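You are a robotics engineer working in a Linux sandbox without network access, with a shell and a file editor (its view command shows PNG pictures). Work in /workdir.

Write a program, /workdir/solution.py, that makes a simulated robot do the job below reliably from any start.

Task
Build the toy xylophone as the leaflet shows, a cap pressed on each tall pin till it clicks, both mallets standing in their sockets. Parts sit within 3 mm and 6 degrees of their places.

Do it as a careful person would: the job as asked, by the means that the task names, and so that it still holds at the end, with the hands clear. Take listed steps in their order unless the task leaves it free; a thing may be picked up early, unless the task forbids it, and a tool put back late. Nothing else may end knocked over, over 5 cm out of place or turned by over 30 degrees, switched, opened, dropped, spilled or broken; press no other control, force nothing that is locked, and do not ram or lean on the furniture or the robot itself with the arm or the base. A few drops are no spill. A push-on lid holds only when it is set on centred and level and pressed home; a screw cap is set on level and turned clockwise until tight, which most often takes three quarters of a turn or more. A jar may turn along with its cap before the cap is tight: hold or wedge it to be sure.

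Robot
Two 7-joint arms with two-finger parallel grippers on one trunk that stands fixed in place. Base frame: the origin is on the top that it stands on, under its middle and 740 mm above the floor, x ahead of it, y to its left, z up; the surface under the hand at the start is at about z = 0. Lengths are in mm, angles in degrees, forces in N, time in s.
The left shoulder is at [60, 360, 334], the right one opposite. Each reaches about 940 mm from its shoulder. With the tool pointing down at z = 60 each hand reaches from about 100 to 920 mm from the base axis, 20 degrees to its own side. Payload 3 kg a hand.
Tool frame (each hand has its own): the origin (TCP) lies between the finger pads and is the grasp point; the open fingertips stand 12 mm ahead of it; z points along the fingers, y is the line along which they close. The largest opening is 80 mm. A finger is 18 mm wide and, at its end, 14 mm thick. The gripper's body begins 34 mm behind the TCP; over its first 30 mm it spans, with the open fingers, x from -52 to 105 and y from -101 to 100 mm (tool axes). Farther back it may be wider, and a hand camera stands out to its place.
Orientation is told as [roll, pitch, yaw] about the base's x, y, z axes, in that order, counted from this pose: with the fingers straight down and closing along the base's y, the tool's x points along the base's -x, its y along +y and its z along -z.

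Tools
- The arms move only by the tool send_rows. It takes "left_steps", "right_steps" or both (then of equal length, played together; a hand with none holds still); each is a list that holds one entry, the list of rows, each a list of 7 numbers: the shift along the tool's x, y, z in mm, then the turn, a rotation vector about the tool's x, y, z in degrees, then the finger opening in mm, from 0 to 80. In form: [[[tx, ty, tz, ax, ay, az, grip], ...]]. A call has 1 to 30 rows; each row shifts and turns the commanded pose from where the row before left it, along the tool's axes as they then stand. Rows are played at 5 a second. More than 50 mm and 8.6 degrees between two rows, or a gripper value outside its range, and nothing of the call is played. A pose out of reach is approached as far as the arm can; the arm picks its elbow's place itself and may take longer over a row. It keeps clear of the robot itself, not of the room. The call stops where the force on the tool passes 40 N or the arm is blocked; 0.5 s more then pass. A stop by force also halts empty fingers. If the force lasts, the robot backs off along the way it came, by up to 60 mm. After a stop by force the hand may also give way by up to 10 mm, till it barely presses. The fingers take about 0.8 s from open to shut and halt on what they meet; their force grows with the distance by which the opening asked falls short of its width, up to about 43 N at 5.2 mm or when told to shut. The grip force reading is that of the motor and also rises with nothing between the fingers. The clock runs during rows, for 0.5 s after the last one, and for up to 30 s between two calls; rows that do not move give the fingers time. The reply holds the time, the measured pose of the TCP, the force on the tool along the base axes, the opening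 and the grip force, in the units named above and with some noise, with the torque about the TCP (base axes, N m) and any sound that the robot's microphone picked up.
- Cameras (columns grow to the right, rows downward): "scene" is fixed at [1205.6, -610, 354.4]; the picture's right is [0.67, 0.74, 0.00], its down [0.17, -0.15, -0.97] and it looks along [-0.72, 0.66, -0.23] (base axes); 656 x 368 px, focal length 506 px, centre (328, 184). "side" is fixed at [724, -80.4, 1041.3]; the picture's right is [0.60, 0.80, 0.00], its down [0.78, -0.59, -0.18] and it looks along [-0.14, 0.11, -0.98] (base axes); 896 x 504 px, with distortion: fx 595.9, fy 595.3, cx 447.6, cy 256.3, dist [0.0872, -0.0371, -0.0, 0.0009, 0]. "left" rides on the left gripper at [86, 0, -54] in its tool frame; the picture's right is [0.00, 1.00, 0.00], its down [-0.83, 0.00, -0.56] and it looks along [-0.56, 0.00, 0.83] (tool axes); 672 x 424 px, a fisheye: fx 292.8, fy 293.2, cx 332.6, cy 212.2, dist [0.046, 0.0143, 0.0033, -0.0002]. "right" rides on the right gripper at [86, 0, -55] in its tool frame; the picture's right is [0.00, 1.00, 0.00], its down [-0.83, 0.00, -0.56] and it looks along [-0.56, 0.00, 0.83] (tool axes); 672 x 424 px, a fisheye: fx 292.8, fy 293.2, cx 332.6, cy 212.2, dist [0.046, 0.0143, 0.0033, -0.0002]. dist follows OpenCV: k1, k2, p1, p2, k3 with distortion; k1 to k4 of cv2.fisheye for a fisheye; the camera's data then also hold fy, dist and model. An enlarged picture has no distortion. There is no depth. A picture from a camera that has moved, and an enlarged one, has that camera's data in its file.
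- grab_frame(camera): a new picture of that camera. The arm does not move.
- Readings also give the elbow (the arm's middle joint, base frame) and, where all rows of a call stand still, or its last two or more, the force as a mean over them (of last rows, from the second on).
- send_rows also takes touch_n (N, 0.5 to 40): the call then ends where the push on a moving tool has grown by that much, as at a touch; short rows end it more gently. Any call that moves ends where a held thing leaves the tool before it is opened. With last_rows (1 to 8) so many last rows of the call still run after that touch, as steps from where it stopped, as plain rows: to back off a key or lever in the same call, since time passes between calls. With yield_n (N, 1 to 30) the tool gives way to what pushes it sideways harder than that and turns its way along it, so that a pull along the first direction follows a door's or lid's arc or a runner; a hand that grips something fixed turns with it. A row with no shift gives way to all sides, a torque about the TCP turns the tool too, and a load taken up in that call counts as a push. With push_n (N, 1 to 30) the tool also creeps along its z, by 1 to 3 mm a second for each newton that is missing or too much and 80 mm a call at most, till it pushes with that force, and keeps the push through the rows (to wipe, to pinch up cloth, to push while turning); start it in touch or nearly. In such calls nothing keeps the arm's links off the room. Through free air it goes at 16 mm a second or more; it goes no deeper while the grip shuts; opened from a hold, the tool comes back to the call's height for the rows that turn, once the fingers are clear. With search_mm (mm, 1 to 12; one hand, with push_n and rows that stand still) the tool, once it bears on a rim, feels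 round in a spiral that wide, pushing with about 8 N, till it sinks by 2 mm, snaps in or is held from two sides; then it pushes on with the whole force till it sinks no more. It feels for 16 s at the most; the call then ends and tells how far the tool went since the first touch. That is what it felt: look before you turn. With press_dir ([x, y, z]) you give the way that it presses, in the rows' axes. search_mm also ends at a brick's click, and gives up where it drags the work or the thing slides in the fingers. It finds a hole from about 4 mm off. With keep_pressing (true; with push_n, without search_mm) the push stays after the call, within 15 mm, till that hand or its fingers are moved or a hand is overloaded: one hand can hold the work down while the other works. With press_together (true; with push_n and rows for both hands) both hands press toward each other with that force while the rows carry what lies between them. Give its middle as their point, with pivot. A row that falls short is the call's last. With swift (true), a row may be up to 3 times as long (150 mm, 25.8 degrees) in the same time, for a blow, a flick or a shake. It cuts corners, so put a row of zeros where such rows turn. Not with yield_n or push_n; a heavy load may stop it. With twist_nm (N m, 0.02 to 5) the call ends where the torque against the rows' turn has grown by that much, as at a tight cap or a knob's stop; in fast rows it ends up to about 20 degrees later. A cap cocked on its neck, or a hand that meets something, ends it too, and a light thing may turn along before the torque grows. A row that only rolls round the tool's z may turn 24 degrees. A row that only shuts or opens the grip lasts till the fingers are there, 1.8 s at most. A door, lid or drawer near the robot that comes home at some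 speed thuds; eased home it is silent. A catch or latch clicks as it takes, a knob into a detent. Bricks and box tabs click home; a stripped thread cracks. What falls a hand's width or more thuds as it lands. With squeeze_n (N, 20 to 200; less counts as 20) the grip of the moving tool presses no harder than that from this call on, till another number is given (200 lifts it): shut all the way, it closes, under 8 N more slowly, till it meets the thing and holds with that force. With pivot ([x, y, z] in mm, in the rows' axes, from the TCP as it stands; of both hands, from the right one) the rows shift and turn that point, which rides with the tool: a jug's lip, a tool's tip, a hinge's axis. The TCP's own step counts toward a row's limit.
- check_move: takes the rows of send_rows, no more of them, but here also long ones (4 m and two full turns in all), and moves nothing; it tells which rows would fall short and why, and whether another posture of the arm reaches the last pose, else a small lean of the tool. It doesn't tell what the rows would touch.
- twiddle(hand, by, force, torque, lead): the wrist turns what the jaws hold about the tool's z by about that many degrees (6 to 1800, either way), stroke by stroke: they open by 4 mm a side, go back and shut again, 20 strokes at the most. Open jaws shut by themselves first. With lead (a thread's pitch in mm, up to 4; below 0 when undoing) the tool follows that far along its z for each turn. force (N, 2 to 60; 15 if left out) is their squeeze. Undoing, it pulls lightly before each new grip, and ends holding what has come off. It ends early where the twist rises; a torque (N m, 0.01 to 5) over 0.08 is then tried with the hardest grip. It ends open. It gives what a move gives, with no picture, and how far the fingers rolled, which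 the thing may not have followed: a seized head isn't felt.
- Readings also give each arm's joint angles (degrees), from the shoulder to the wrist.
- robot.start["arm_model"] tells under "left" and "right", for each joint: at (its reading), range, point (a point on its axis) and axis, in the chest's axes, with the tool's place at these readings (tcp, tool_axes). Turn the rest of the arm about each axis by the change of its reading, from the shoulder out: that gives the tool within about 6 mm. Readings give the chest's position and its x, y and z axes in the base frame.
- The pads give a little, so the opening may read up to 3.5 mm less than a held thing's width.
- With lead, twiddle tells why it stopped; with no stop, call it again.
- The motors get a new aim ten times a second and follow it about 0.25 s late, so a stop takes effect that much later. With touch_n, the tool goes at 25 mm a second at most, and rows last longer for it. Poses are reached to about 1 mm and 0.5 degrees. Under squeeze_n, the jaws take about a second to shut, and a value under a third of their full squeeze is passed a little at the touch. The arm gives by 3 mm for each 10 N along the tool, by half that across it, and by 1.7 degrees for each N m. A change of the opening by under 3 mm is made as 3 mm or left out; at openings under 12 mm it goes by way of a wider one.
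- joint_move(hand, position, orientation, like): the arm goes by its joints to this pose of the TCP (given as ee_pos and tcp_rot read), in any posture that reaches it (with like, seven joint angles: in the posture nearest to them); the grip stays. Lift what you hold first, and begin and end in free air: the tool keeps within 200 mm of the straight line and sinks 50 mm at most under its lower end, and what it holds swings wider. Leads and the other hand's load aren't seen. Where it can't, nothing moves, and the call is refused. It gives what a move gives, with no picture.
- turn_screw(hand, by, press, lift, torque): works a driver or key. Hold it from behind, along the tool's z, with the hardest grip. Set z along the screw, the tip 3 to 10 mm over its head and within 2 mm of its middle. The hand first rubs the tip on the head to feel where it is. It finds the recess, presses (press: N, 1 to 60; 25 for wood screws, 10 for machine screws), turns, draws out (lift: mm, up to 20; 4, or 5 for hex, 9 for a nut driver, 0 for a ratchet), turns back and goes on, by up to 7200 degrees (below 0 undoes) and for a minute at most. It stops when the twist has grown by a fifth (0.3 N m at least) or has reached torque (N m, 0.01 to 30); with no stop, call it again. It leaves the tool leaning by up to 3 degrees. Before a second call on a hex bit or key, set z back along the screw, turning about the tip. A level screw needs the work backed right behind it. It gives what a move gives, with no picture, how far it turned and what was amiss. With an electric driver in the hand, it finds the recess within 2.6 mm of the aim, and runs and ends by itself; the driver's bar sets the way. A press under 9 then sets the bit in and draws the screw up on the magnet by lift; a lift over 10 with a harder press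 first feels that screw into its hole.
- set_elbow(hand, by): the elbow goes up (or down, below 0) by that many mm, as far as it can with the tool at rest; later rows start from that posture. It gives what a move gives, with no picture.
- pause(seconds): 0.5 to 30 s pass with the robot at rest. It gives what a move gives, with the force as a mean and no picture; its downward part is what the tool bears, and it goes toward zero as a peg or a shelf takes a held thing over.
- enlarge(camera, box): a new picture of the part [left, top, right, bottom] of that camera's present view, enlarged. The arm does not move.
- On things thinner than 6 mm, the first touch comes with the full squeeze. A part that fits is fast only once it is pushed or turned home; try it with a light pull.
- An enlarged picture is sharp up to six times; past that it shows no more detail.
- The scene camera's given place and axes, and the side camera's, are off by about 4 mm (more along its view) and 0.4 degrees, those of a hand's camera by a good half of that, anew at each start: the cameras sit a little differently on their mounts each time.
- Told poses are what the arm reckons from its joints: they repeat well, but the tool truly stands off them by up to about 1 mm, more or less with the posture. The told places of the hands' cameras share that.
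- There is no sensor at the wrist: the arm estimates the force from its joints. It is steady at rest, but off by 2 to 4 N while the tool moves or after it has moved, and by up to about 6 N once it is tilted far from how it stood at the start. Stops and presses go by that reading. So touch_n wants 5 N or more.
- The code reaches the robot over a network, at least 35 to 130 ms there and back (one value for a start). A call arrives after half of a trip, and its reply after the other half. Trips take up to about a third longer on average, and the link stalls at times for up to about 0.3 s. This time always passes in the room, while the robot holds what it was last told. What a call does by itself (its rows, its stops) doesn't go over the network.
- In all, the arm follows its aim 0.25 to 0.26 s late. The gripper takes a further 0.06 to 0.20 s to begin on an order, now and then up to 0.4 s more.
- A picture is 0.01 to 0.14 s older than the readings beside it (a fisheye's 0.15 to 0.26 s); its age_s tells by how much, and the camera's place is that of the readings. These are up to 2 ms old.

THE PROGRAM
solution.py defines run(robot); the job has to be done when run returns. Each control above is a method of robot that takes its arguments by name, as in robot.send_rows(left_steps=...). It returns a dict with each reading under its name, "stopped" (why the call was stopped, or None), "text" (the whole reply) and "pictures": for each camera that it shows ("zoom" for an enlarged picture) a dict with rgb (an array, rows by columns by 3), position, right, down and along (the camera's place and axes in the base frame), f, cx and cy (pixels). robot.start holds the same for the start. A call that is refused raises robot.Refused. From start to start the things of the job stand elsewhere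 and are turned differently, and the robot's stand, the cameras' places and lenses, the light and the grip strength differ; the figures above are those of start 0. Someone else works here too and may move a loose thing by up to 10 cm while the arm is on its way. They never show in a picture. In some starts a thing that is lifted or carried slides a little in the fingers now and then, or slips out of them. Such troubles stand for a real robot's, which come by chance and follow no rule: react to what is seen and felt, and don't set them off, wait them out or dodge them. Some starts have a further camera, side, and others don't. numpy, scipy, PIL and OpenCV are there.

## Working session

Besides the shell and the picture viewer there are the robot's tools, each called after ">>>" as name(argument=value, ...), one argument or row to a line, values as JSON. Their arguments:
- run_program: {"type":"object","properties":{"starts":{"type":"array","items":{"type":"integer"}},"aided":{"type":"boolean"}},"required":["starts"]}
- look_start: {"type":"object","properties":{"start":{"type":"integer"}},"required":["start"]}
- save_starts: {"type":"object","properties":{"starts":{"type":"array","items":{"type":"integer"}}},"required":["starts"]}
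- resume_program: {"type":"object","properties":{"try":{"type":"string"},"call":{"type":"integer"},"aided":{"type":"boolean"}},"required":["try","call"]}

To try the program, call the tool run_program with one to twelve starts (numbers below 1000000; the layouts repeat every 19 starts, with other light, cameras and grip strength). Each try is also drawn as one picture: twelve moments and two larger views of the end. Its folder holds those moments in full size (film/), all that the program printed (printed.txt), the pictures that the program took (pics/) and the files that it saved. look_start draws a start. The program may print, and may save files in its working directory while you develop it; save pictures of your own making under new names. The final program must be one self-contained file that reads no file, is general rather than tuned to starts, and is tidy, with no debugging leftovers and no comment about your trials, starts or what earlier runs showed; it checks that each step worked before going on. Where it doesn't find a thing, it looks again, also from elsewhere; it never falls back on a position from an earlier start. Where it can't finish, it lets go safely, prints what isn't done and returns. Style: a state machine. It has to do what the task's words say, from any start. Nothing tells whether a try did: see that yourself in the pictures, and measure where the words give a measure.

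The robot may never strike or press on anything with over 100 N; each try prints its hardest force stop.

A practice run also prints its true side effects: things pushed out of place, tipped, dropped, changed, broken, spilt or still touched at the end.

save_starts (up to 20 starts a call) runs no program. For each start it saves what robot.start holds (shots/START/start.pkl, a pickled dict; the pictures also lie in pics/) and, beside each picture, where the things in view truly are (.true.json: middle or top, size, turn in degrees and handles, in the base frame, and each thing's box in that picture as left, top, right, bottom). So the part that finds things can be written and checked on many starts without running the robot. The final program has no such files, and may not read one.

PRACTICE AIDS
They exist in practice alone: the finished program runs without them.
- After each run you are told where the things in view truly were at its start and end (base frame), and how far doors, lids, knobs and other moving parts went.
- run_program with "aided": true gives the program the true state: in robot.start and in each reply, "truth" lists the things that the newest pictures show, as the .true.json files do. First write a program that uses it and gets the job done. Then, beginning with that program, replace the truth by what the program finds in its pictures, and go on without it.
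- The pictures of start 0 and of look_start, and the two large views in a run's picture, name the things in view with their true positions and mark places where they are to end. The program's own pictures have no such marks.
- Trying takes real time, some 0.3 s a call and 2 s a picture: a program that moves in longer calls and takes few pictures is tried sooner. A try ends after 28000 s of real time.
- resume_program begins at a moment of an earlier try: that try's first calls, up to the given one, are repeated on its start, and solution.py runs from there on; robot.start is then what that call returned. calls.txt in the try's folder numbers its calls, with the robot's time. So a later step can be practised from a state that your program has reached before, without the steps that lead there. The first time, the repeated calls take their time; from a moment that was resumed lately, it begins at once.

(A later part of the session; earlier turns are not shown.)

```bash
cd /workdir; cat src/d_parts.py src/e_scene.py
```

```text
# ---------------------------------------------------------------- the parts

ON_TABLE, ANYHOW = (20, 20, 0, 0, 0, 20), (10, 10, 10, 20, 20, 20)
ON_RAILS = RAIL_TOP + BAR_HEIGHT / 2
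LEAST_PITCH, MOST_PITCH, EDGE_LEAN = -25.0, 42.0, 28.0
RELAY_COST = 14.0


class Part:
    """A loose or seated part. A grip is the pose of the tool in the part's axes.

    Each kind tells its `solids` as pictures show them (and `details` that only close-ups show), a `cloud` of points
    to keep clear of, its `grips` with what speaks against each, how it lies on the table, and how to find it there.
    `on_table`, `in_hand` and `slipped` are its freedoms in a fit. `least_merit` is that of a close fit when it lies flat,
    and `least_seated` the quality of one when it has just been seated.
    A `doubtful` part may have fallen and lie anyhow; once it is `examined`, its pose is known from several views.
    """
    details = []
    slips = list(itertools.product((0, -6, 6), (0,), (0, -7, 7, -15, 15)))

    def __init__(self, pose=None):
        self.pose, self.doubtful, self.examined = pose or self.lying(0, 0, 0), False, False

    def at(self, pose):
        """A part of the same kind in another place."""
        other = copy.copy(self)
        other.pose, other.doubtful, other.examined = pose, False, False
        return other

    def covers(self):
        return [solid.at(self.pose) for solid in self.solids if solid.layer != MARK]

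    def like(self, other):
        return self.name == other.name

    def release(self, grip):
        """Where the tool lets go to lay the part at the table's origin, and how the part will lie then."""
        rest = self.lying(0, 0, 0)
        return rest @ grip, rest

    def just_above_table(self, spin, grip):
        """The pose of a tool, turned by `spin`, that holds the part just above the table's origin."""
        tool = Pose(R=spin)
        held = tool @ grip.inverse
        low = min(held(self.solids[0].points)[:, 2].min(), lowest(tool, finger_boxes(self.width_at(grip))) - 1)
        return Pose((-held.p[0], -held.p[1], -low), spin)

    def offsets(self, view, seat, least):
        """How far the part is from its seat, or None if no fit of the `least` quality shows it there."""
        seen = fit([view], self.solids[:1], seat, (2, 2, 2, 0, 0, 0), (4, 2, 1))
        return seen.pose.p[None] - seat.p if seen.quality > least and seen.pose.distance(seat) < 6 else None

    def find_in_hand(self, view, pose):
        """Fits a held part to a close-up. It may have slid or swung between the fingers since it was at `pose`."""
        solids, pinch = self.solids + self.details, view.tool.nudged(z=4)
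        first = fit([view], solids, pose, self.in_hand, (2.5, 1.5, 0.8, 0.5))
        if first.merit > 0.94:
            return first
        starts = [pinch.nudged(x=shift, rx=roll, ry=lean) @ pinch.inverse @ pose for shift, roll, lean in self.slips]
        other = max((fit([view], solids, start, self.slipped, (4, 2.5, 1.5, 0.8, 0.5)) for start in starts), key=lambda f: f.merit)
        return other if other.merit > max(first.merit + 0.06, 0.65) else first


class Bar(Part):
    """Origin in the middle, x along the bar."""
    least_merit, least_seated = 0.72, 0.78
    on_table, in_hand, slipped = ON_TABLE, (8, 0.5, 2, 0.5, 8, 0.5), (8, 0.5, 4, 0.5, 6, 0.5)

    def __init__(self, colour, pose=None):
        super().__init__(pose)
        self.colour, self.name, self.half = colour, f"{colour} bar", BARS[colour] / 2
        self.holes = np.array([(side * HOLE_AT * BARS[colour], 0, BAR_HEIGHT / 2) for side in (-1, 1)])
        ys, zs = (-BAR_WIDTH / 2, BAR_WIDTH / 2), (-BAR_HEIGHT / 2, BAR_HEIGHT / 2)
        self.solids = [Solid(box((-self.half, self.half), ys, zs), colour),
                       *(Solid(lathe((HOLE_RADIUS, 0)) + hole, "hole", MARK) for hole in self.holes)]
        self.cloud = np.vstack([box(steps(-self.half, self.half, 5), (*ys, 0), zs[1:]),
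                                box(steps(-self.half, self.half, 10), ys, zs[:1])])
        self.marks = box(np.linspace(-0.9, 0.9, 6) * self.half, (0,), zs[1:])

    def grips(self):
        """Upright or slightly leaning anywhere along the bar; leaning far only outwards, near an end."""
        alongs = (0, -12, 12, -25, 25, 12 - self.half, self.half - 12)
        holds = list(itertools.product(alongs, (0, -10, 10, -20, 20), (7, 4.5), (0, 180)))
        holds += [(along, pitch, 6, 180 * (along < 0)) for along in alongs[3:] for pitch in (30, 37)]
        roll = min((0, 90, -90), key=lambda roll: angle_between(self.pose.nudged(rx=roll).R[:, 2], UP))
        top = (BAR_WIDTH if roll else BAR_HEIGHT) / 2
        return [(Pose(R=turn(x=roll)) @ tool_over(along, top - depth - abs(pitch) / 15, yaw, pitch),
                 (along / 18) ** 2 + (pitch / 7) ** 2 + 1.5 * (7 - depth)) for along, pitch, depth, yaw in holds]

    def width_at(self, grip):
        return BAR_HEIGHT if abs(grip.R[2, 1]) > 0.7 else BAR_WIDTH

    def release(self, grip):
        """A bar that is held on its edge is let go leaning so far that it falls flat."""
        if self.width_at(grip) == BAR_WIDTH:
            return super().release(grip)
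        leaning = turn(x=(EDGE_LEAN - 90) * np.sign(grip.R[1, 2]))
        return self.just_above_table(leaning @ grip.R, grip), self.lying(0, 0, 0)

    def lying(self, x, y, yaw):
        return upright(x, y, BAR_HEIGHT / 2, yaw)

    def offsets(self, view, seat, least):
        """How far each hole is from where it belongs, or None if the bar is not seen on its pins."""
        starts = [seat, seat.raised(4), seat.nudged(z=3, ry=4), seat.nudged(z=3, ry=-4)]
        fits = [fit([view], self.solids[:1], start, (3, 3, 3, 1, 3, 2), (3, 1.5, 1)) for start in starts]
        best = max(fits, key=lambda f: f.support + 0.05 * (f is fits[0]))
        offsets = best.pose(self.holes) - seat(self.holes)
        return offsets if best.quality > least and np.abs(offsets[:, :2]).max() < 2.5 else None

    def matches(self, plan):
        beside = [rectangle(-self.half, self.half, y - 3, y + 3) for y in (-24, 24)]
        ends = [rectangle(x - 4, x + 4, -10, 10) for x in (-self.half - 10, self.half + 10)]
        patches = [(self.colour, [rectangle(-self.half, self.half, -10, 10)], 1.0),
                   (self.colour, beside, -0.6), (self.colour, ends, -0.3)]
        return plan.matches(patches, range(0, 180, 5), 0.3, 40)[:2]

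    def find(self, view, plan, covers):
        best = best_fit(fit([view], self.solids, self.lying(*pose.p[:2], pose.yaw), ON_TABLE, (8, 5, 3, 2, 1), covers)
                        for pose in self.matches(plan))
        sure = best and best.quality > 0.5 and best.merit > 0.6 and best.length > 100
        return [self.at(best.pose)] if sure else []

    def locate(self, views, near, covers):
        starts = [near.raised(-BAR_HEIGHT / 2).nudged(ry=pitch).nudged(rx=roll)
                  for pitch, roll in itertools.product((0, -12, 12, -25, 25), (0, -35, 35, 90))]
        best = best_fit(fit(views, self.solids[:1], start, ANYHOW, (8, 5, 3), covers) for start in starts)
        best = fit(views, self.solids[:1], best.pose, ANYHOW, (3, 1.5, 1), covers)
        if best.pose.p[2] < BAR_HEIGHT / 2 + 1.3:
            best.pose = self.lying(*best.pose.p[:2], best.pose.yaw)
        return best if best.quality > 0.5 and best.length > 200 else None


class Cap(Part):
    """Origin in the middle, z out of the closed top."""
    name, least_merit, least_seated = "cap", 0.68, 0.45
    on_table, in_hand, slipped = (9, 9, 0, 0, 0, 0), (3, 0.3, 0.3, 0, 0.7, 0), (3, 1, 3, 0, 4, 0)
    solids = [Solid(lathe((6.5, -7.5), (7.9, -6.0), (CAP_RADIUS, 0), (CAP_RADIUS, 5.0), (5.5, 7.5)), "white")]
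    details = [Solid(lathe(ring), "plain", MARK) for ring in ((5.5, 7.5), (6.5, -7.5), (3.7, -7.5))]
    cloud = lathe((CAP_RADIUS, -6.5), (CAP_RADIUS, 6.0), (3.0, 7.5), sides=12)
    marks = lathe((3.0, 5.0), sides=4)

    def grips(self):
        """A toppled cap is best taken at a slant, so that it can be set down slanting the other way."""
        axis = self.pose.R[:, 2]
        level, tilt = upright(*self.pose.p, heading(axis)), angle_between(axis, UP)
        yaws = range(0, 360, 15) if abs(tilt - 90) > 78 else (0, 90, 180, 270) if abs(tilt - 90) < 15 else (0, 180)
        pitches = (0, -15, 15) if tilt < 12 else (0, -15, 20, LEAST_PITCH, MOST_PITCH)
        grips = []
        for pitch, tips, shift, yaw in itertools.product(pitches, (3.5, 7) if tilt < 12 else (2, 6), (0, -4, 4), yaws):
            grip = self.pose.inverse @ level @ tool_over(0, tips - CAP_HEIGHT / 2, yaw, pitch).nudged(x=shift)
            slant = (pitch / 5) ** 2 if tilt < 12 else RELAY_COST * round(self.put_tilt(grip) / 60)
            grips.append((grip, slant + tips - 2 + abs(shift)))
        return grips

    def width_at(self, grip):
        return 2 * CAP_RADIUS

    @staticmethod
    def put_pitch(grip):
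        """The tool's pitch for setting the cap down, upright if it gets near enough to that, else on its side."""
        across, along, down = grip.R[2]
        lean = np.degrees(np.arctan2(across, -down))
        if not LEAST_PITCH - 26 < lean < MOST_PITCH + 26:
            lean -= 90 * np.sign(lean)
        return float(np.clip(lean, LEAST_PITCH, MOST_PITCH)) if abs(along) < 0.5 else 0.0

    def put_tilt(self, grip):
        """How far from upright the cap is when it is set down."""
        return angle_between(DOWN @ turn(y=self.put_pitch(grip)) @ grip.R[2], UP)

    def release(self, grip):
        tool = self.just_above_table(DOWN @ turn(y=self.put_pitch(grip)), grip)
        on_side = Pose((0, 0, CAP_RADIUS), axes(UP, tool.R @ grip.R[2] * (1, 1, 0)))
        return tool, self.lying(0, 0, 0) if self.put_tilt(grip) < 30 else on_side

    def lying(self, x, y, yaw):
        return upright(x, y, CAP_HEIGHT / 2, yaw)

    @staticmethod
    def matches(plan):
        ring = [disc(22), disc(15)]
        around = ("felt", ring, 1.5) if plan.height > 20 else ("wood", ring, 0.3)
        return plan.matches([("white", [disc(7)], 1.0), ("grey", ring, -1.5), around], [0], 0.55, 15)

    def find(self, view, plan, covers):
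        fits = [fit([view], self.solids, self.lying(*pose.p[:2], 0), self.on_table, (4, 2, 1), covers) for pose in self.matches(plan)]
        return [self.at(f.pose) for f in fits if f.support > 0.35 and f.fill > 0.25 and f.length > 25]

    def locate(self, views, near, covers):
        blob = fit(views, self.solids, near, (9, 9, 9, 0, 0, 0), (6, 4, 2), covers)
        turns = [(0, 0), (0, 180), *((yaw, 90) for yaw in range(0, 360, 30))]
        fits = [fit(views, self.solids + self.details, blob.pose.nudged(rz=yaw).nudged(ry=tilt), (2, 2, 2, 20, 20, 0),
                    (2, 1.5, 1, 0.6), covers) for yaw, tilt in turns]
        best = max(fits, key=lambda f: f.merit)
        if angle_between(best.pose.R[:, 2], UP) < 8:
            best.pose = Pose(best.pose.p)
        return best if best.support > 0.4 and best.fill > 0.25 and best.length > 50 else None


class Mallet(Part):
    """Origin in the middle of the ball, x along the stick."""
    name, least_merit, least_seated = "mallet", 0.5, 0.45
    on_table, in_hand, slipped = (3, 3, 0, 0, 0, 2.5), (1, 1, 1, 0, 4, 4), (3, 1, 3, 0, 4, 3)
    slips = list(itertools.product((0,), (0, -4, 4), (0, -4, 4, -8, 8, -13, 13, -19, 19)))
    ball = Solid(lathe(*[(BALL_RADIUS * np.sin(t), BALL_RADIUS * np.cos(t)) for t in steps(0, np.pi, 0.13)], sides=48), "red")
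    stick = Solid(lathe((STICK_RADIUS, BALL_RADIUS), (STICK_RADIUS, STICK_END - 1.5), (STICK_RADIUS - 1.5, STICK_END))
                  @ turn(y=90).T, "plain")
    solids = [ball, stick]
    cloud = np.vstack([ball.points[::11], lathe(*[(STICK_RADIUS, x) for x in steps(16, STICK_END, 8)], sides=8) @ turn(y=90).T])
    marks = lathe((5.0, 5.0), sides=4)
    by_ball, tipped = Pose((-2, 0, 0), turn(y=90)), tool_over(0, -11, 180, 30)

    def grips(self):
        """By the stick, or by the ball where no hand gets at the stick."""
        fall = np.sin(np.radians(MALLET_SLOPE))
        by_stick = [(tool_over(along, max(along * fall - 12, -7.5), yaw, pitch), ((along - 82) / 15) ** 2 + (pitch / 7) ** 2)
                    for along in (82, 72, 92, 65, 102, 50, 35, 120) for pitch in (0, -10, 10, -20, 20) for yaw in (180, 0)]
        return by_stick + [(tool_over(0, -11, flip + yaw, pitch), 15 + (yaw / 15) ** 2 + (pitch / 10) ** 2)
                           for flip in (0, 180) for yaw in (0, -15, 15, -30, 30) for pitch in (0, -15, 15, -22, -30, 30)]

    def release(self, grip):
        return super().release(self.tipped if self.hangs(grip) else grip)

    @staticmethod
    def hangs(grip):
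        """Whether the stick runs along the fingers."""
        return angle_between(grip.R[:, 2], (1, 0, 0)) < 45

    def width_at(self, grip):
        return 2 * (BALL_RADIUS if grip.p[0] < BALL_RADIUS else STICK_RADIUS)

    def lying(self, x, y, yaw):
        return upright(x, y, BALL_RADIUS, yaw).nudged(ry=MALLET_SLOPE)

    @staticmethod
    def matches(plan):
        return plan.matches([("red", [disc(12)], 1.0), ("red", [disc(27), disc(21)], -2.0)], [0], 0.5, 30)[:4]

    def find(self, view, plan, covers):
        found = []
        for pose in self.matches(plan):
            ball = fit([view], [self.ball], upright(*pose.p[:2], BALL_RADIUS, 0), (9, 9, 0, 0, 0, 0), (6, 3, 1.5), covers)
            if ball.quality > 0.4 and ball.length > 30:
                start = self.with_stick([view], ball.pose.p, [MALLET_SLOPE], covers)
                found.append(fit([view], self.solids, start, self.on_table, (3, 1.5, 1), covers))
        return [self.at(f.pose) for f in found if f.quality > 0.55]

    def locate(self, views, near, covers):
        ball = fit(views, [self.ball], near, (9, 9, 9, 0, 0, 0), (6, 3, 1.5), covers)
        if ball.quality < 0.4 or ball.length < 60:
            return None
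        steepest = np.degrees(np.arctan2(ball.pose.p[2] - STICK_RADIUS, STICK_END))
        start = self.with_stick(views, ball.pose.p, steps(-30, steepest, 5), covers)
        best = fit(views, self.solids, start, (2, 2, 2, 0, 4, 4), (4, 3, 1.5, 1), covers)
        return best if best.quality > 0.5 else None

    def with_stick(self, views, ball, slopes, covers):
        """The pose of a mallet with this ball whose stick shows best."""
        poses = [upright(*ball, yaw).nudged(ry=slope) for slope in slopes for yaw in np.arange(0, 360, 1.5)]
        return poses[sum(self.stick_scores(view, poses, covers) for view in views).argmax()]

    @staticmethod
    def stick_scores(view, poses, covers):
        """How well two long edges show for each pose, a stick's width apart, with lit wood between them."""
        grid = box(steps(25, STICK_END - 5, 3), np.arange(-10, 11), (0,))
        pixels = view.pixels(np.array([pose(grid) for pose in poses]))
        rgb = sample(view.rgb, pixels).reshape(len(poses), -1, 21, 3)
        seen = sample(view.without(covers), pixels, cv2.INTER_NEAREST).reshape(rgb.shape[:3]).min(2)
        core = rgb[:, :, 7:14].mean(2)
        shade = np.log(rgb.sum(-1) + 20) * (seen * (likeness(core, "wood") + likeness(core, "yellow")))[..., None]
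        score = 0
        for stretch in np.array_split(shade, 3, axis=1):
            slope = np.abs(np.median(stretch[..., 2:] - stretch[..., :-2], axis=1))
            lit = np.median(stretch[..., 8:13].mean(-1) - stretch[..., [1, 2, 18, 19]].mean(-1), axis=1)
            score = score + (slope[:, :7].max(1) * slope[:, -7:].max(1)) ** 0.25 * np.clip(1 + 3 * lit, 0.3, 1.3)
        return score


@dataclass(eq=False)
class Step:
    """One part of the leaflet and its seat in the frame's axes."""
    part: Part
    seat: Pose
    words: str
    placed: bool = False
    done: bool = False
    troubles: int = 0
    set_downs: int = 0


def leaflet_steps():
    bars = [Step(Bar(c), upright(pin_place(c)[0], 0, ON_RAILS, 90), f"the {c} bar on its pins") for c in BARS]
    caps = [Step(Cap(), Pose((*pin_place(c), CAP_SEAT)), f"a cap on the {c} bar's tall pin") for c in BARS]
    mallets = [Step(Mallet(), Pose((*socket, PLATE_TOP + STICK_END), turn(y=90)), f"a mallet in socket {number}")
               for number, socket in enumerate(SOCKETS, 1)]
    return bars + caps + mallets


# ---------------------------------------------------------------- what is known of the table


class Scene:
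    """The frame, the leaflet's stand and the parts, as last seen."""

    def __init__(self):
        self.steps, self.loose = leaflet_steps(), []
        self.frame = self.leaflet = None
        self.frame_cloud, self.stand_cloud = frame_cloud(), stand_cloud()
        self.table = np.zeros((0, 2))

    def seated(self, kind=Part):
        return [step for step in self.steps if step.done and isinstance(step.part, kind)]

    def seated_solids(self, kind):
        """In the frame's axes."""
        return [solid.at(step.seat) for step in self.seated(kind) for solid in step.part.solids if solid.layer != MARK]

    def covers(self, kind=Part):
        """What may hide other things: the robot's foot, the leaflet's stand and the seated parts of a kind."""
        stand = [stand_solid().at(self.leaflet)] if self.leaflet else []
        return [ROBOT_FOOT] + stand + [solid.at(self.frame) for solid in self.seated_solids(kind)]

    def obstacles(self, without=None):
        clouds = [part.pose(part.cloud) for part in self.loose if part is not without]
        if self.leaflet:
            clouds.append(self.leaflet(self.stand_cloud))
        if self.frame:
            clouds += [self.frame(self.frame_cloud), *((self.frame @ s.seat)(s.part.cloud) for s in self.seated())]
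        return np.vstack([np.zeros((0, 3)), *clouds])

    def forget(self, part):
        self.loose = [other for other in self.loose if other is not part]

    def note_table(self, points):
        """Widens the known part of the table by the place of something that lies on it."""
        points = np.vstack([self.table, points[:, :2]])
        self.table = points[ConvexHull(points).vertices]

    def beyond_table(self, points):
        """How far points lie outside the known part of the table."""
        sides = ConvexHull(self.table).equations
        return (points[..., :2] @ sides[:, :2].T + sides[:, 2]).max(-1)

    def frame_solids(self, fine):
        bars = {step.part.colour for step in self.seated(Bar)}
        capped = len(self.seated(Cap))
        solids = rail_solids() + [bore_solid(n) for n in range(len(self.seated(Mallet)), len(SOCKETS))]
        if fine:
            solids += [pin for n, c in enumerate(BARS) for pin in pin_solids(c, c in bars)[n < capped:]]
        return solids + self.seated_solids(Bar)

    def find_frame(self, view, centre, half):
        """The best fit of the frame, with what it carries by now, anywhere in a square."""
        bars = [(s.look, [s.points[[1, 3, 7, 5], :2]], 1 / len(BARS)) for s in self.seated_solids(Bar)]
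        rails = [solid.points[[1, 3, 7, 5], :2] for solid in rail_solids()]
        beside = [rail + (0, side * 17) for rail in rails for side in (-1, 1)]
        ends = [rectangle(x - 8, x + 8, -50, 50) for x in (-158, 158)]
        patches = [("felt", rails, 1.0), ("felt", beside, -0.8), ("felt", ends, -0.3), *bars]
        covers = self.covers(())
        matches = Plan([view], centre, half, 170, RAIL_TOP + 4 * bool(bars), 3.0, covers).matches(patches, range(0, 360, 3), 0.25, 100)
        best = best_fit(fit([view], self.frame_solids(False), upright(*pose.p[:2], 0, pose.yaw + flip), ON_TABLE,
                            (8, 5, 3, 2), covers) for pose in matches[:2] for flip in (0, 180))
        return best if best and best.quality > 0.55 and best.length > 400 else None

    def track_frame(self, views, covers=()):
        """Measures the frame near where it was. Returns whether it is still there.

        The rails tell little about a shift along them, so the pins are tried at several such shifts.
        """
        covers, solids = [*covers, *self.covers((Cap, Mallet))], self.frame_solids(True)

        def refined(pose):
            return fit(views, solids, pose, (3, 3, 0, 0, 0, 2), (2.5, 1.5, 1, 0.8), covers)

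        best = refined(self.frame)
        if best.support < 0.68 or best.pose.distance(self.frame) > 1.8:
            rough = fit(views, self.frame_solids(False), self.frame, (0.3, 20, 0, 0, 0, 20), (6, 3), covers).pose
            starts = [best.pose] + [rough.nudged(x=x) for x in (-7, -3.5, 0, 3.5, 7)]
            best = refined(max(map(refined, starts), key=lambda f: f.support).pose)
        if best.support < 0.52 or best.length < 150:
            return False
        self.frame = best.pose
        return True

    def refind_frame(self, view, covers):
        """Looks for the frame farther around where it was. Returns whether it is found."""
        found = self.find_frame(view, self.frame.p, 160)
        if found:
            self.frame = found.pose
        return bool(found) and self.track_frame([view], covers)

    @staticmethod
    def find_leaflet(view, centre, half):
        side = LEAFLET_WIDTH / 2
        front, ends = rectangle(3, 20, -side, side), [rectangle(-12, 0, y - 15, y + 15) for y in (-side - 20, side + 20)]
        patches = [("grey", [rectangle(-25, -2, -side, side)], 1.0), ("wood", [front], 0.5), ("grey", [front], -0.5),
                   ("grey", ends, -0.4)]
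        matches = Plan([view], centre, half, 100, 0.0, 5.0).matches(patches, range(0, 360, 3), 0.7, 60)
        best = best_fit(fit([view], [leaflet_solid()], pose, (40, 40, 0, 0, 0, 10), (30, 20, 10, 5, 3))
                        for pose in matches[:3] if pose.inverse(view.camera.p)[0] > 0)
        return best if best and best.quality > 0.45 and best.fill > 0.8 else None

    def note(self, new):
        """Enters a part in place of the entry that it had before. White spots far off the known table are no caps."""
        if isinstance(new, Cap) and self.beyond_table(new.pose.p) > 160:
            return
        apart = np.inf if isinstance(new, Bar) else 15
        self.loose = [old for old in self.loose if not (old.like(new) and old.pose.distance(new.pose) < apart)] + [new]

    def scan(self, view, centre, half):
        """Brings the list of loose parts up to date for a square of the table. Returns those that it saw."""
        mask, cell = view.without(self.covers((Cap, Mallet))), 2.0 if half < 200 else 2.5
        self.loose = [part for part in self.loose if not self.is_gone(part, view, mask)]
        seen = [part for part in self.loose if part.examined or part.doubtful]
        covers = self.covers() + [solid for part in seen for solid in part.covers()]
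        plan = Plan([view], centre, half, 85, BAR_HEIGHT, cell, covers)
        for kind in {step.part.name: step.part for step in self.steps if not step.done}.values():
            if isinstance(kind, Mallet):
                covers += [s for part in self.loose if part.name == "red bar" for s in part.covers()]
                plan = Plan([view], centre, half, 30, BALL_RADIUS, cell, covers)
            for new in kind.find(view, plan, covers):
                if not isinstance(new, Cap):
                    self.note_table(new.pose(new.cloud))
                self.note(new)
                seen.append(new)
        return seen

    def find_fallen(self, kind, views, centre, half):
        """Enters the parts of a kind that several views agree on, at any height and however they lie. Returns them."""
        others = [part for part in self.loose if part.like(kind) and not isinstance(part, Bar)]
        covers, fits, found = self.covers((Cap, Mallet)) + [solid for part in others for solid in part.covers()], [], []
        for height in steps(8, 60, 13) if len(views) > 1 else ():
            plan = Plan(views, centre, half, 85, height, 2.0 if half < 300 else 3.0, covers)
            fits += filter(None, (kind.locate(views, pose, covers) for pose in kind.matches(plan)))
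        for pose in (f.pose for f in sorted(fits, key=lambda f: -f.evidence) if f.pose.p[2] > 2):
            in_line = any(angle_between(pose.p - v.camera.p, part.pose.p - v.camera.p) < 2.5 for v in views for part in found)
            if not in_line and not (found and isinstance(kind, Bar)):
                found.append(kind.at(pose))
                self.note(found[-1])
        return found

    @staticmethod
    def is_gone(part, view, mask):
        """Whether the picture shows the part's place and nothing of the part there."""
        marks = part.pose(part.marks)
        if not view.sees(marks, mask).all() or part.pose.distance(view.camera) > 450:
            return False
        look = part.solids[0].look
        return likeness(sample(view.rgb, view.pixels(marks)[None]), "grey" if look == "white" else look).mean() < 0.1
```

```bash
cd /workdir; cat src/f_arm.py src/g_plan.py
```

```text
# ---------------------------------------------------------------- the arms

UPPER_ARM, FOREARM, WRIST_OFFSET, WRIST_BACK = 326.6, 392.8, 88.0, 207.0
ROW_SHIFT, ROW_TURN, MOST_ROWS = 40.0, 8.0, 30
CLOSE_UP = (186, 80, 486, 380)


class Trouble(Exception):
    """Something did not go as meant; the state machine recovers and tries again."""


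class Arm:
    """One arm with its hand and camera. Every move starts from the pose that was last measured."""

    def __init__(self, robot, name, report):
        self.robot, self.name, self.report = robot, name, report
        self.side = 1 if name == "left" else -1
        self.shoulder = np.add(robot.start["chest position"], robot.start["arm_model"][name]["point"][0])
        self.park = pointing_down(380, 620 * self.side, 450, 30 * self.side)
        self.mount, self.heard, self.bumps = Pose(), [], []
        self.part = self.grip = None
        self.read(robot.start)
        self.asked = float(np.clip(self.opening, 0, 80))

    def read(self, reply):
        spin = Rotation.from_euler("xyz", reply[f"{self.name}_tcp_rot"], degrees=True).as_matrix()
        self.pose = Pose(reply[f"{self.name}_ee_pos"], spin @ DOWN)
        self.opening, self.elbow = reply[f"{self.name}_grip_width"], np.array(reply[f"{self.name}_elbow"])

    def held_pose(self):
        return self.pose @ self.grip.inverse

    def has_lost_part(self):
        return self.part is not None and self.opening < 6

    def holds_by_end(self):
        """Whether a mallet hangs from the hand, along the fingers."""
        return isinstance(self.part, Mallet) and self.part.hangs(self.grip)

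    def height_over(self, tool):
        return float(self.pose.p[2] - tool.p[2])

    def heard_click(self):
        return any("snap" in sound or "click" in sound for sound in self.heard)

    def shuns(self, tool):
        return any(bump.near(tool, 20, 10) for bump in self.bumps)

    def posture(self, tool):
        """Elbow, wrist and the last joint's angle for a tool pose, with the elbow up."""
        z, outward = tool.R[:, 2], unit((tool.p - self.shoulder) * (1, 1, 0))
        forearm = outward
        for _ in range(3):
            offset = unit(forearm - z * (forearm @ z))
            wrist = tool.p - WRIST_BACK * z - WRIST_OFFSET * offset
            reach, line = np.linalg.norm(wrist - self.shoulder), unit(wrist - self.shoulder)
            along = (UPPER_ARM ** 2 - FOREARM ** 2 + reach ** 2) / (2 * reach)
            elbow = self.shoulder + along * line + np.sqrt(max(UPPER_ARM ** 2 - along ** 2, 0)) * unit(UP - line * line[2])
            forearm = unit(wrist - elbow) + 0.4 * outward
        return elbow, wrist, wrap(self.side * heading(-offset @ tool.R) + 45) - 45

    def stretch(self, tool):
        return float(np.linalg.norm(self.posture(tool)[1] - self.shoulder))

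    def path(self, start, goal, via=(), spacing=ROW_SHIFT):
        """Poses a row apart, through the points `via`, turning the way round that the last joint allows."""
        axis = np.cross(start.R[:, 2], goal.R[:, 2])
        swing = unit(axis) * angle_between(start.R[:, 2], goal.R[:, 2])
        twist = heading(((turn(*swing) @ start.R).T @ goal.R)[:, 0])
        sweep = wrap(heading(goal.p - self.shoulder) - heading(start.p - self.shoulder))
        meant = -sweep - self.side * (self.posture(goal)[2] - self.posture(start)[2])
        twist += 360 * round((meant - twist) / 360)
        corners = np.array([start.p, *via, goal.p])
        ends = np.cumsum([0, *np.linalg.norm(np.diff(corners, axis=0), axis=1) + 1e-6])
        count = int(np.ceil(max(ends[-1] / spacing, (abs(twist) + np.linalg.norm(swing)) / ROW_TURN)))
        return [Pose([np.interp(t * ends[-1], ends, c) for c in corners.T], turn(*swing * t) @ start.R @ turn(z=twist * t))
                for t in np.linspace(0, 1, count + 1)]

    @staticmethod
    def rows(path, opening):
        moves = [a.inverse @ b for a, b in zip(path, path[1:])]
        return [[*map(float, move.p), *map(float, turn_of(move.R)), float(opening)] for move in moves]

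    def rehearse(self, path):
        """What the robot says of a path: whether it reaches every pose without meeting itself."""
        path = [path[i] for i in np.unique(np.linspace(0, len(path) - 1, MOST_ROWS).round().astype(int))]
        return self.robot.check_move(**{f"{self.name}_steps": [self.rows(path, self.asked)]})["text"]

    def send(self, rows, **options):
        """Plays rows and returns why they were stopped, if they were."""
        for first in range(0, len(rows), MOST_ROWS):
            reply = self.robot.send_rows(**{f"{self.name}_steps": [rows[first:first + MOST_ROWS]]}, **options)
            self.report(reply)
            self.heard += [line for line in reply["text"].splitlines() if line.startswith("heard")]
            if self.has_lost_part():
                raise Trouble(f"the {self.part.name} is no longer in the {self.name} hand")
            if reply["stopped"]:
                return reply["stopped"]
        return None

    def rest(self, count):
        return [[0.0] * 6 + [self.asked]] * count

    def follow(self, path):
        """Plays a path. Where something stops the hand, it goes a little way back and shuns that place from then on."""
        stopped = self.send(self.rows(path, self.asked) + self.rest(1))
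        if stopped:
            self.bumps.append(self.pose)
            reached = int(np.argmin([pose.distance(self.pose) + np.linalg.norm(turn_of(pose.R.T @ self.pose.R)) for pose in path]))
            self.send(self.rows(self.path(self.pose, path[max(reached - 3, 0)], spacing=15), self.asked))
            raise Trouble(stopped)

    def move(self, goal, spacing=ROW_SHIFT):
        self.follow(self.path(self.pose, goal, spacing=spacing))

    def settle(self, goal):
        """Comes down on a pose in shrinking steps, each of which corrects the one before."""
        for above in (4.0, 1.5):
            if self.pose.p[2] > goal.p[2] + above:
                self.move(goal.backed(above), 12)
        for _ in range(4):
            self.move(goal, 12)
            error = goal.inverse @ self.pose
            if np.abs(error.p[:2]).max() < 0.35 and np.abs(turn_of(error.R)).max() < 0.3:
                return
        if self.pose.distance(goal) > 2.5:
            raise Trouble("the hand does not get to its place")

    def feel(self, goal, force, spacing=3.0):
        """Goes slowly to a pose unless it meets this force, and then eases off. Returns the distance that is left."""
        self.send(self.rows(self.path(self.pose, goal, spacing=spacing), self.asked), touch_n=force)
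        return float((goal.p - self.pose.p) @ self.pose.R[:, 2])

    def press(self, force, **options):
        self.send(self.rest(5), push_n=force, press_dir=[float(v) for v in -UP @ self.pose.R], **options)

    def set_fingers(self, opening):
        self.asked = float(opening)
        self.send(self.rest(2))

    def close_on(self, width):
        """Shuts the fingers. Returns whether something of this width is between them; if not, they open again."""
        before = self.asked
        self.set_fingers(0)
        held = width - 4.5 < self.opening < width + 1
        if not held:
            self.set_fingers(before)
        return held

    def let_go(self, opening):
        self.part = self.grip = None
        self.set_fingers(opening)

    def raise_elbow(self):
        if np.linalg.norm(self.elbow - self.posture(self.pose)[0]) > 50:
            self.report(self.robot.set_elbow(hand=self.name, by=150))

    def look(self):
        return View(self.robot.grab_frame(camera=self.name)["pictures"][self.name], self.pose, self.opening, self.mount)

    def look_closely(self, window=CLOSE_UP):
        reply = self.robot.enlarge(camera=self.name, box=[int(v) for v in window])
        return View(reply["pictures"]["zoom"], self.pose, self.opening, self.mount)

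    def zoom_in(self, view, place):
        """A close-up of a place in the view that was just taken."""
        half = min(36 * view.focal[0] / np.linalg.norm(place - view.camera.p), 150)
        middle = np.clip(view.pixels(place), half, np.subtract(view.clear.shape[::-1], half))
        return self.look_closely([*(middle - half), *(middle + half)])


# ---------------------------------------------------------------- planning

TAKER_OPENING = 40.0
TAKER_CLOUD = np.vstack([box(*(steps(*span, 9) for span in spans)) for spans in finger_boxes(TAKER_OPENING) + HAND_BOXES[:2]])


def line_gap(points, a, b):
    along = np.clip((points - a) @ (b - a) / ((b - a) @ (b - a)), 0, 1)
    return float(np.linalg.norm(points - a - along[:, None] * (b - a), axis=1).min(initial=500))


def shortfall(value, wanted, unit_size):
    return (max(wanted - value, 0) / unit_size) ** 2


@dataclass
class Reach:
    """A way to put a hand somewhere, and how much speaks against it."""
    cost: float
    arm: Arm
    tool: Pose
    opening: float
    part: Part = None
    grip: Pose = None


class Planner:
    """Weighs tool poses and paths against the things on the table and the reach of the arms."""

    def __init__(self, scene, arms):
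        self.scene, self.arms = scene, arms
        bases = [lathe(*[(80, z) for z in steps(20, 380, 30)], centre=arm.shoulder[:2] - (4, 8 * arm.side)) for arm in arms]
        self.trunk = np.vstack([*bases, lathe(*[(55, z) for z in steps(10, 105, 20)])])
        self.refresh()

    def refresh(self, without=None):
        self.points = self.scene.obstacles(without)
        self.tall = self.points[self.points[:, 2] > 80]

    def gaps(self, arm, tool, opening):
        """The room around the fingers, the hand and the links behind it."""
        local, fingers = tool.inverse(self.points), finger_boxes(opening)
        elbow, wrist, _ = arm.posture(tool)
        flange, back = tool((0, 0, -130)), tool((0, 0, -240))
        across = 90 * unit(np.cross(back - wrist, tool.R[:, 2]))
        rods = (flange, back, 55), (back, wrist, 60), (wrist - across, wrist + across, 48), (wrist, elbow, 70)
        links = min(line_gap(self.tall, a, b) - radius for a, b, radius in rods)
        return (min(box_gap(local, fingers), lowest(tool, fingers) + 3),
                min(box_gap(local, HAND_BOXES), lowest(tool, HAND_BOXES)), min(links, wrist[2] - 60))

    def strain(self, arm, tool):
        """What speaks against a pose from the arm's side alone."""
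        _, wrist, roll = arm.posture(tool)
        reach, off_centre = np.linalg.norm(wrist - arm.shoulder), abs(roll + 45)
        if not 170 < reach < 697 or off_centre > 148:
            return np.inf
        room, crossed_over = box_gap(tool.inverse(self.trunk), HAND_BOXES), arm.side * tool.p[1] < 0
        if crossed_over and room < 8:
            return np.inf
        return (shortfall(-reach, -640, 15) + shortfall(reach, 270, 20) + shortfall(-off_centre, -110, 15)
                + shortfall(room, 25, 10))

    def cost(self, arm, tool, opening):
        strain = self.strain(arm, tool)
        if strain == np.inf:
            return strain
        fingers, hand, links = self.gaps(arm, tool, opening)
        if fingers < -1 or hand < -5 or links < 0:
            return np.inf
        return strain + shortfall(fingers, 2.5, 0.7) + shortfall(hand, 8, 2) + shortfall(links, 30, 8)

    def jaws(self, width, tool):
        """The opening, and the shift along it, that leave the most room on both sides of both fingertips."""
        local = tool.inverse(self.points)
        local = local[(np.abs(local) < 60).all(1)]
        choices = [(play, 0.0) for play in (6, 4, 2.5, 1.5, 1)] + [(play + 2, side * 2) for play in (2.5, 1.5, 1) for side in (-1, 1)]

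        def room(choice):
            play, shift = choice
            return min(box_gap(local - (0, shift, 0), finger_boxes(width + 2 * play)), play - abs(shift)) + 0.01 * play

        play, shift = max(choices, key=room)
        return width + 2 * play, shift, play - abs(shift)

    def seating(self, arm, step, grip):
        """The ways in which an arm can bring a part that it holds by `grip` to its seat, best first."""
        seat, part, ways = self.scene.frame @ step.seat, step.part, []
        if isinstance(part, Bar):
            targets = [(seat.nudged(rz=yaw).nudged(rx=roll), (roll / 2.5) ** 2) for yaw in (0, 180) for roll in (0, -2, 2, -4, 4)]
            targets = [(t.raised(ON_RAILS + BAR_HEIGHT / 2 + 0.8 - fingertip_height(t @ grip)), c) for t, c in targets]
        else:
            axis = "rz" if isinstance(part, Cap) else "rx"
            targets = [(seat.nudged(**{axis: yaw}), 0.0) for yaw in range(0, 360, 15)]
        opening = part.width_at(grip) + 8
        for target, effort in targets:
            tool = target @ grip
            effort += abs(arm.posture(tool)[2] - arm.posture(arm.pose)[2]) / 200
            ways.append(Reach(effort + self.cost(arm, tool, opening), arm, tool, opening, part, grip))
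        return sorted((way for way in ways if way.cost < np.inf), key=lambda way: way.cost)

    def other(self, arm):
        return self.arms[arm is self.arms[0]]

    def onlooker(self, place):
        """The arm that has a place nearest to the middle of its reach."""
        return min(self.arms, key=lambda arm: abs(np.linalg.norm((place - arm.shoulder)[:2]) - 510))

    def onward_cost(self, arm, step, grip):
        """What speaks against seating a part without setting it down in between."""
        lean, effort = angle_between(grip.R[:, 2], -UP), 0.0
        if isinstance(step.part, Mallet):
            room = self.passing_room(grip)
            ways = self.seating(self.other(arm), step, Mallet.by_ball) if room > 4 and 60 < grip.p[0] < 112 else []
            effort = shortfall(room, 14, 4)
        elif isinstance(step.part, Cap):
            ways = self.seating(arm, step, grip) if lean < 7 and grip.p[2] < 15 else []
        else:
            ways = self.seating(arm, step, grip) if lean < 16 and abs(grip.p[0]) < 32 and fingertip_height(grip) > -4.5 else []
        return effort + ways[0].cost if ways else np.inf

    @staticmethod
    def passing_room(grip):
        """The gap between a hand that holds a mallet by `grip` and one that takes it by the ball."""
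        return box_gap((grip.inverse @ Mallet.by_ball.nudged(rz=90))(TAKER_CLOUD), HAND_BOXES)

    def pickups(self, step, parts):
        """Yields the ways to pick up one of these parts, best first, counting what it takes to seat it afterwards."""
        self.refresh()
        ideal = min(self.onward_cost(arm, step, step.part.grips()[0][0]) for arm in self.arms)
        ways = []
        for part in parts:
            self.refresh(part)
            for grip, effort in part.grips():
                tool, fits_in_hand = part.pose @ grip, box_gap(grip.inverse(part.cloud), HAND_BOXES) > 5
                arms = [arm for arm in self.arms if fits_in_hand and self.strain(arm, tool) < np.inf]
                if arms:
                    opening, shift, play = self.jaws(part.width_at(grip), tool)
                    tool = tool.nudged(y=shift)
                for arm in arms:
                    cost = effort + self.cost(arm, tool, opening) + shortfall(play, 2.5, 0.7) + arm.pose.distance(tool) / 400
                    cost += abs(arm.posture(tool)[2] - arm.posture(arm.pose)[2]) / 200
                    if cost < np.inf:
                        ways.append((cost, len(ways), False, Reach(cost, arm, tool, opening, part, grip)))
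        heapq.heapify(ways)
        while ways:
            cost, number, counted, way = heapq.heappop(ways)
            if counted:
                yield way
                continue
            self.refresh(way.part)
            onward = self.onward_cost(way.arm, step, way.grip) - min(ideal, 1e3)
            way.cost += min(onward, RELAY_COST)
            heapq.heappush(ways, (way.cost, number, True, way))

    def free_places(self, rim):
        """Places on the known table at which the points `rim` keep clear of all things, each with its room."""
        things, table, places = cKDTree(self.points[self.points[:, 2] < 80, :2]), self.scene.table, []
        spots = box(*(steps(low, high, 10) for low, high in zip(table.min(0), table.max(0))), (0,))
        spots = spots[things.query(spots[:, :2])[0] > 18]
        for yaw in range(0, 360, 15):
            points = (spots[:, None] + rim @ turn(z=yaw).T)[..., :2]
            rooms = things.query(points, distance_upper_bound=40)[0].min(1)
            free = (rooms > 10) & (self.scene.beyond_table(points).max(1) < 0)
            places += [(upright(*spot, yaw), room) for spot, room in zip(spots[free], rooms[free])]
        return places[::len(places) // 2500 + 1]

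    def set_downs(self, arm, step):
        """Yields ways to lay the held part on a free place, first those from which it is best taken up again."""
        self.refresh()
        (release, rest), opening, ways = arm.part.release(arm.grip), arm.part.width_at(arm.grip) + 12, []
        for place, room in self.free_places(rest(arm.part.cloud[::3])):
            tool = place @ release
            cost = self.cost(arm, tool, opening)
            if cost < 40:
                cost += min(20, *(self.strain(self.other(arm), tool.nudged(rz=r)) for r in (0, 180)))
                cost += shortfall(room, 35, 8) + arm.pose.distance(tool) / 200
                ways.append(Reach(cost, arm, tool, opening, arm.part.at(place @ rest)))
        ways, spares = sorted(ways, key=lambda way: way.cost), []
        while ways and len(spares) < 12:
            way, ways = ways[0], [other for other in ways if not other.tool.near(ways[0].tool, 25, 20)]
            onward = next(self.pickups(step, [way.part]), None)
            if onward and onward.cost < RELAY_COST:
                yield way
            else:
                spares.append((onward.cost if onward else np.inf, len(spares), way))
        yield from (way for _, _, way in sorted(spares))

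    def hand_overs(self, giver):
        """Poses of a mallet between the two hands, best first."""
        self.refresh()
        along, ways = unit((0, giver.side, -1)), []
        for x, y, z in itertools.product((460, 520, 580), (-150, -50, 50, 150), (205, 260, 330)):
            mallet = Pose((x, y, z), axes(along, (0, giver.side, 1)))
            taking = self.taking(mallet)
            cost = self.cost(giver, mallet @ giver.grip, 30) + self.cost(self.other(giver), taking, TAKER_OPENING) + z / 40
            room = np.linalg.norm(self.points - mallet((STICK_END, 0, 0)), axis=1).min()
            ways.append((cost + shortfall(room, 70, 10) + abs(x - 520) / 100 + abs(y - 50 * giver.side) / 200, len(ways), mallet))
        return [mallet for cost, _, mallet in sorted(ways) if cost < np.inf]

    @staticmethod
    def taking(mallet):
        """The tool pose that takes a mallet by its ball, the camera on the robot's side."""
        return Pose(mallet(Mallet.by_ball.p), axes((-1, 0, 0), mallet.R[:, 0]))

    def room(self, arm, tool):
        """The least gap around a travelling hand and what it holds."""
        fingers, hand, links = self.gaps(arm, tool, max(arm.opening, arm.asked))
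        if not arm.part:
            return min(fingers, hand, links)
        pose = tool @ arm.grip.inverse
        extents = [list(zip(s.points.min(0), s.points.max(0))) for s in arm.part.solids]
        return min(fingers, hand, links, box_gap(pose.inverse(self.points), extents), lowest(pose, extents))

    def routes(self, arm, goal, free):
        """Yields clear paths to a pose, the plainest first; none unless the pose has `free` mm of room."""
        self.refresh()
        start = arm.pose
        if self.room(arm, goal) < free:
            return
        needed = min(12.0, self.room(arm, start) - 1, self.room(arm, goal) - 1)
        nearest = min(215, arm.stretch(start) - 20, arm.stretch(goal) - 20)
        aside = self.scene.leaflet.R[:, 0] if self.scene.leaflet else np.array([1.0, 0, 0])
        low, top = sorted((start.p[2], goal.p[2]))
        for height, detour in itertools.product((None, top, max(top, low + 120), max(top, 340)), (0, 80, 160, 280)):
            a, b = (pose if height is None else pose.raised(height - pose.p[2]) for pose in (start, goal))
            path = arm.path(a, b, [(a.p + b.p) / 2 + detour * aside])
            if height is not None:
                path = arm.path(start, a) + path + arm.path(b, goal)
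            within = all(nearest < arm.stretch(pose) < 705 and not arm.shuns(pose) for pose in path[1:])
            if within and all(self.room(arm, pose) >= needed for pose in path):
                yield path
```

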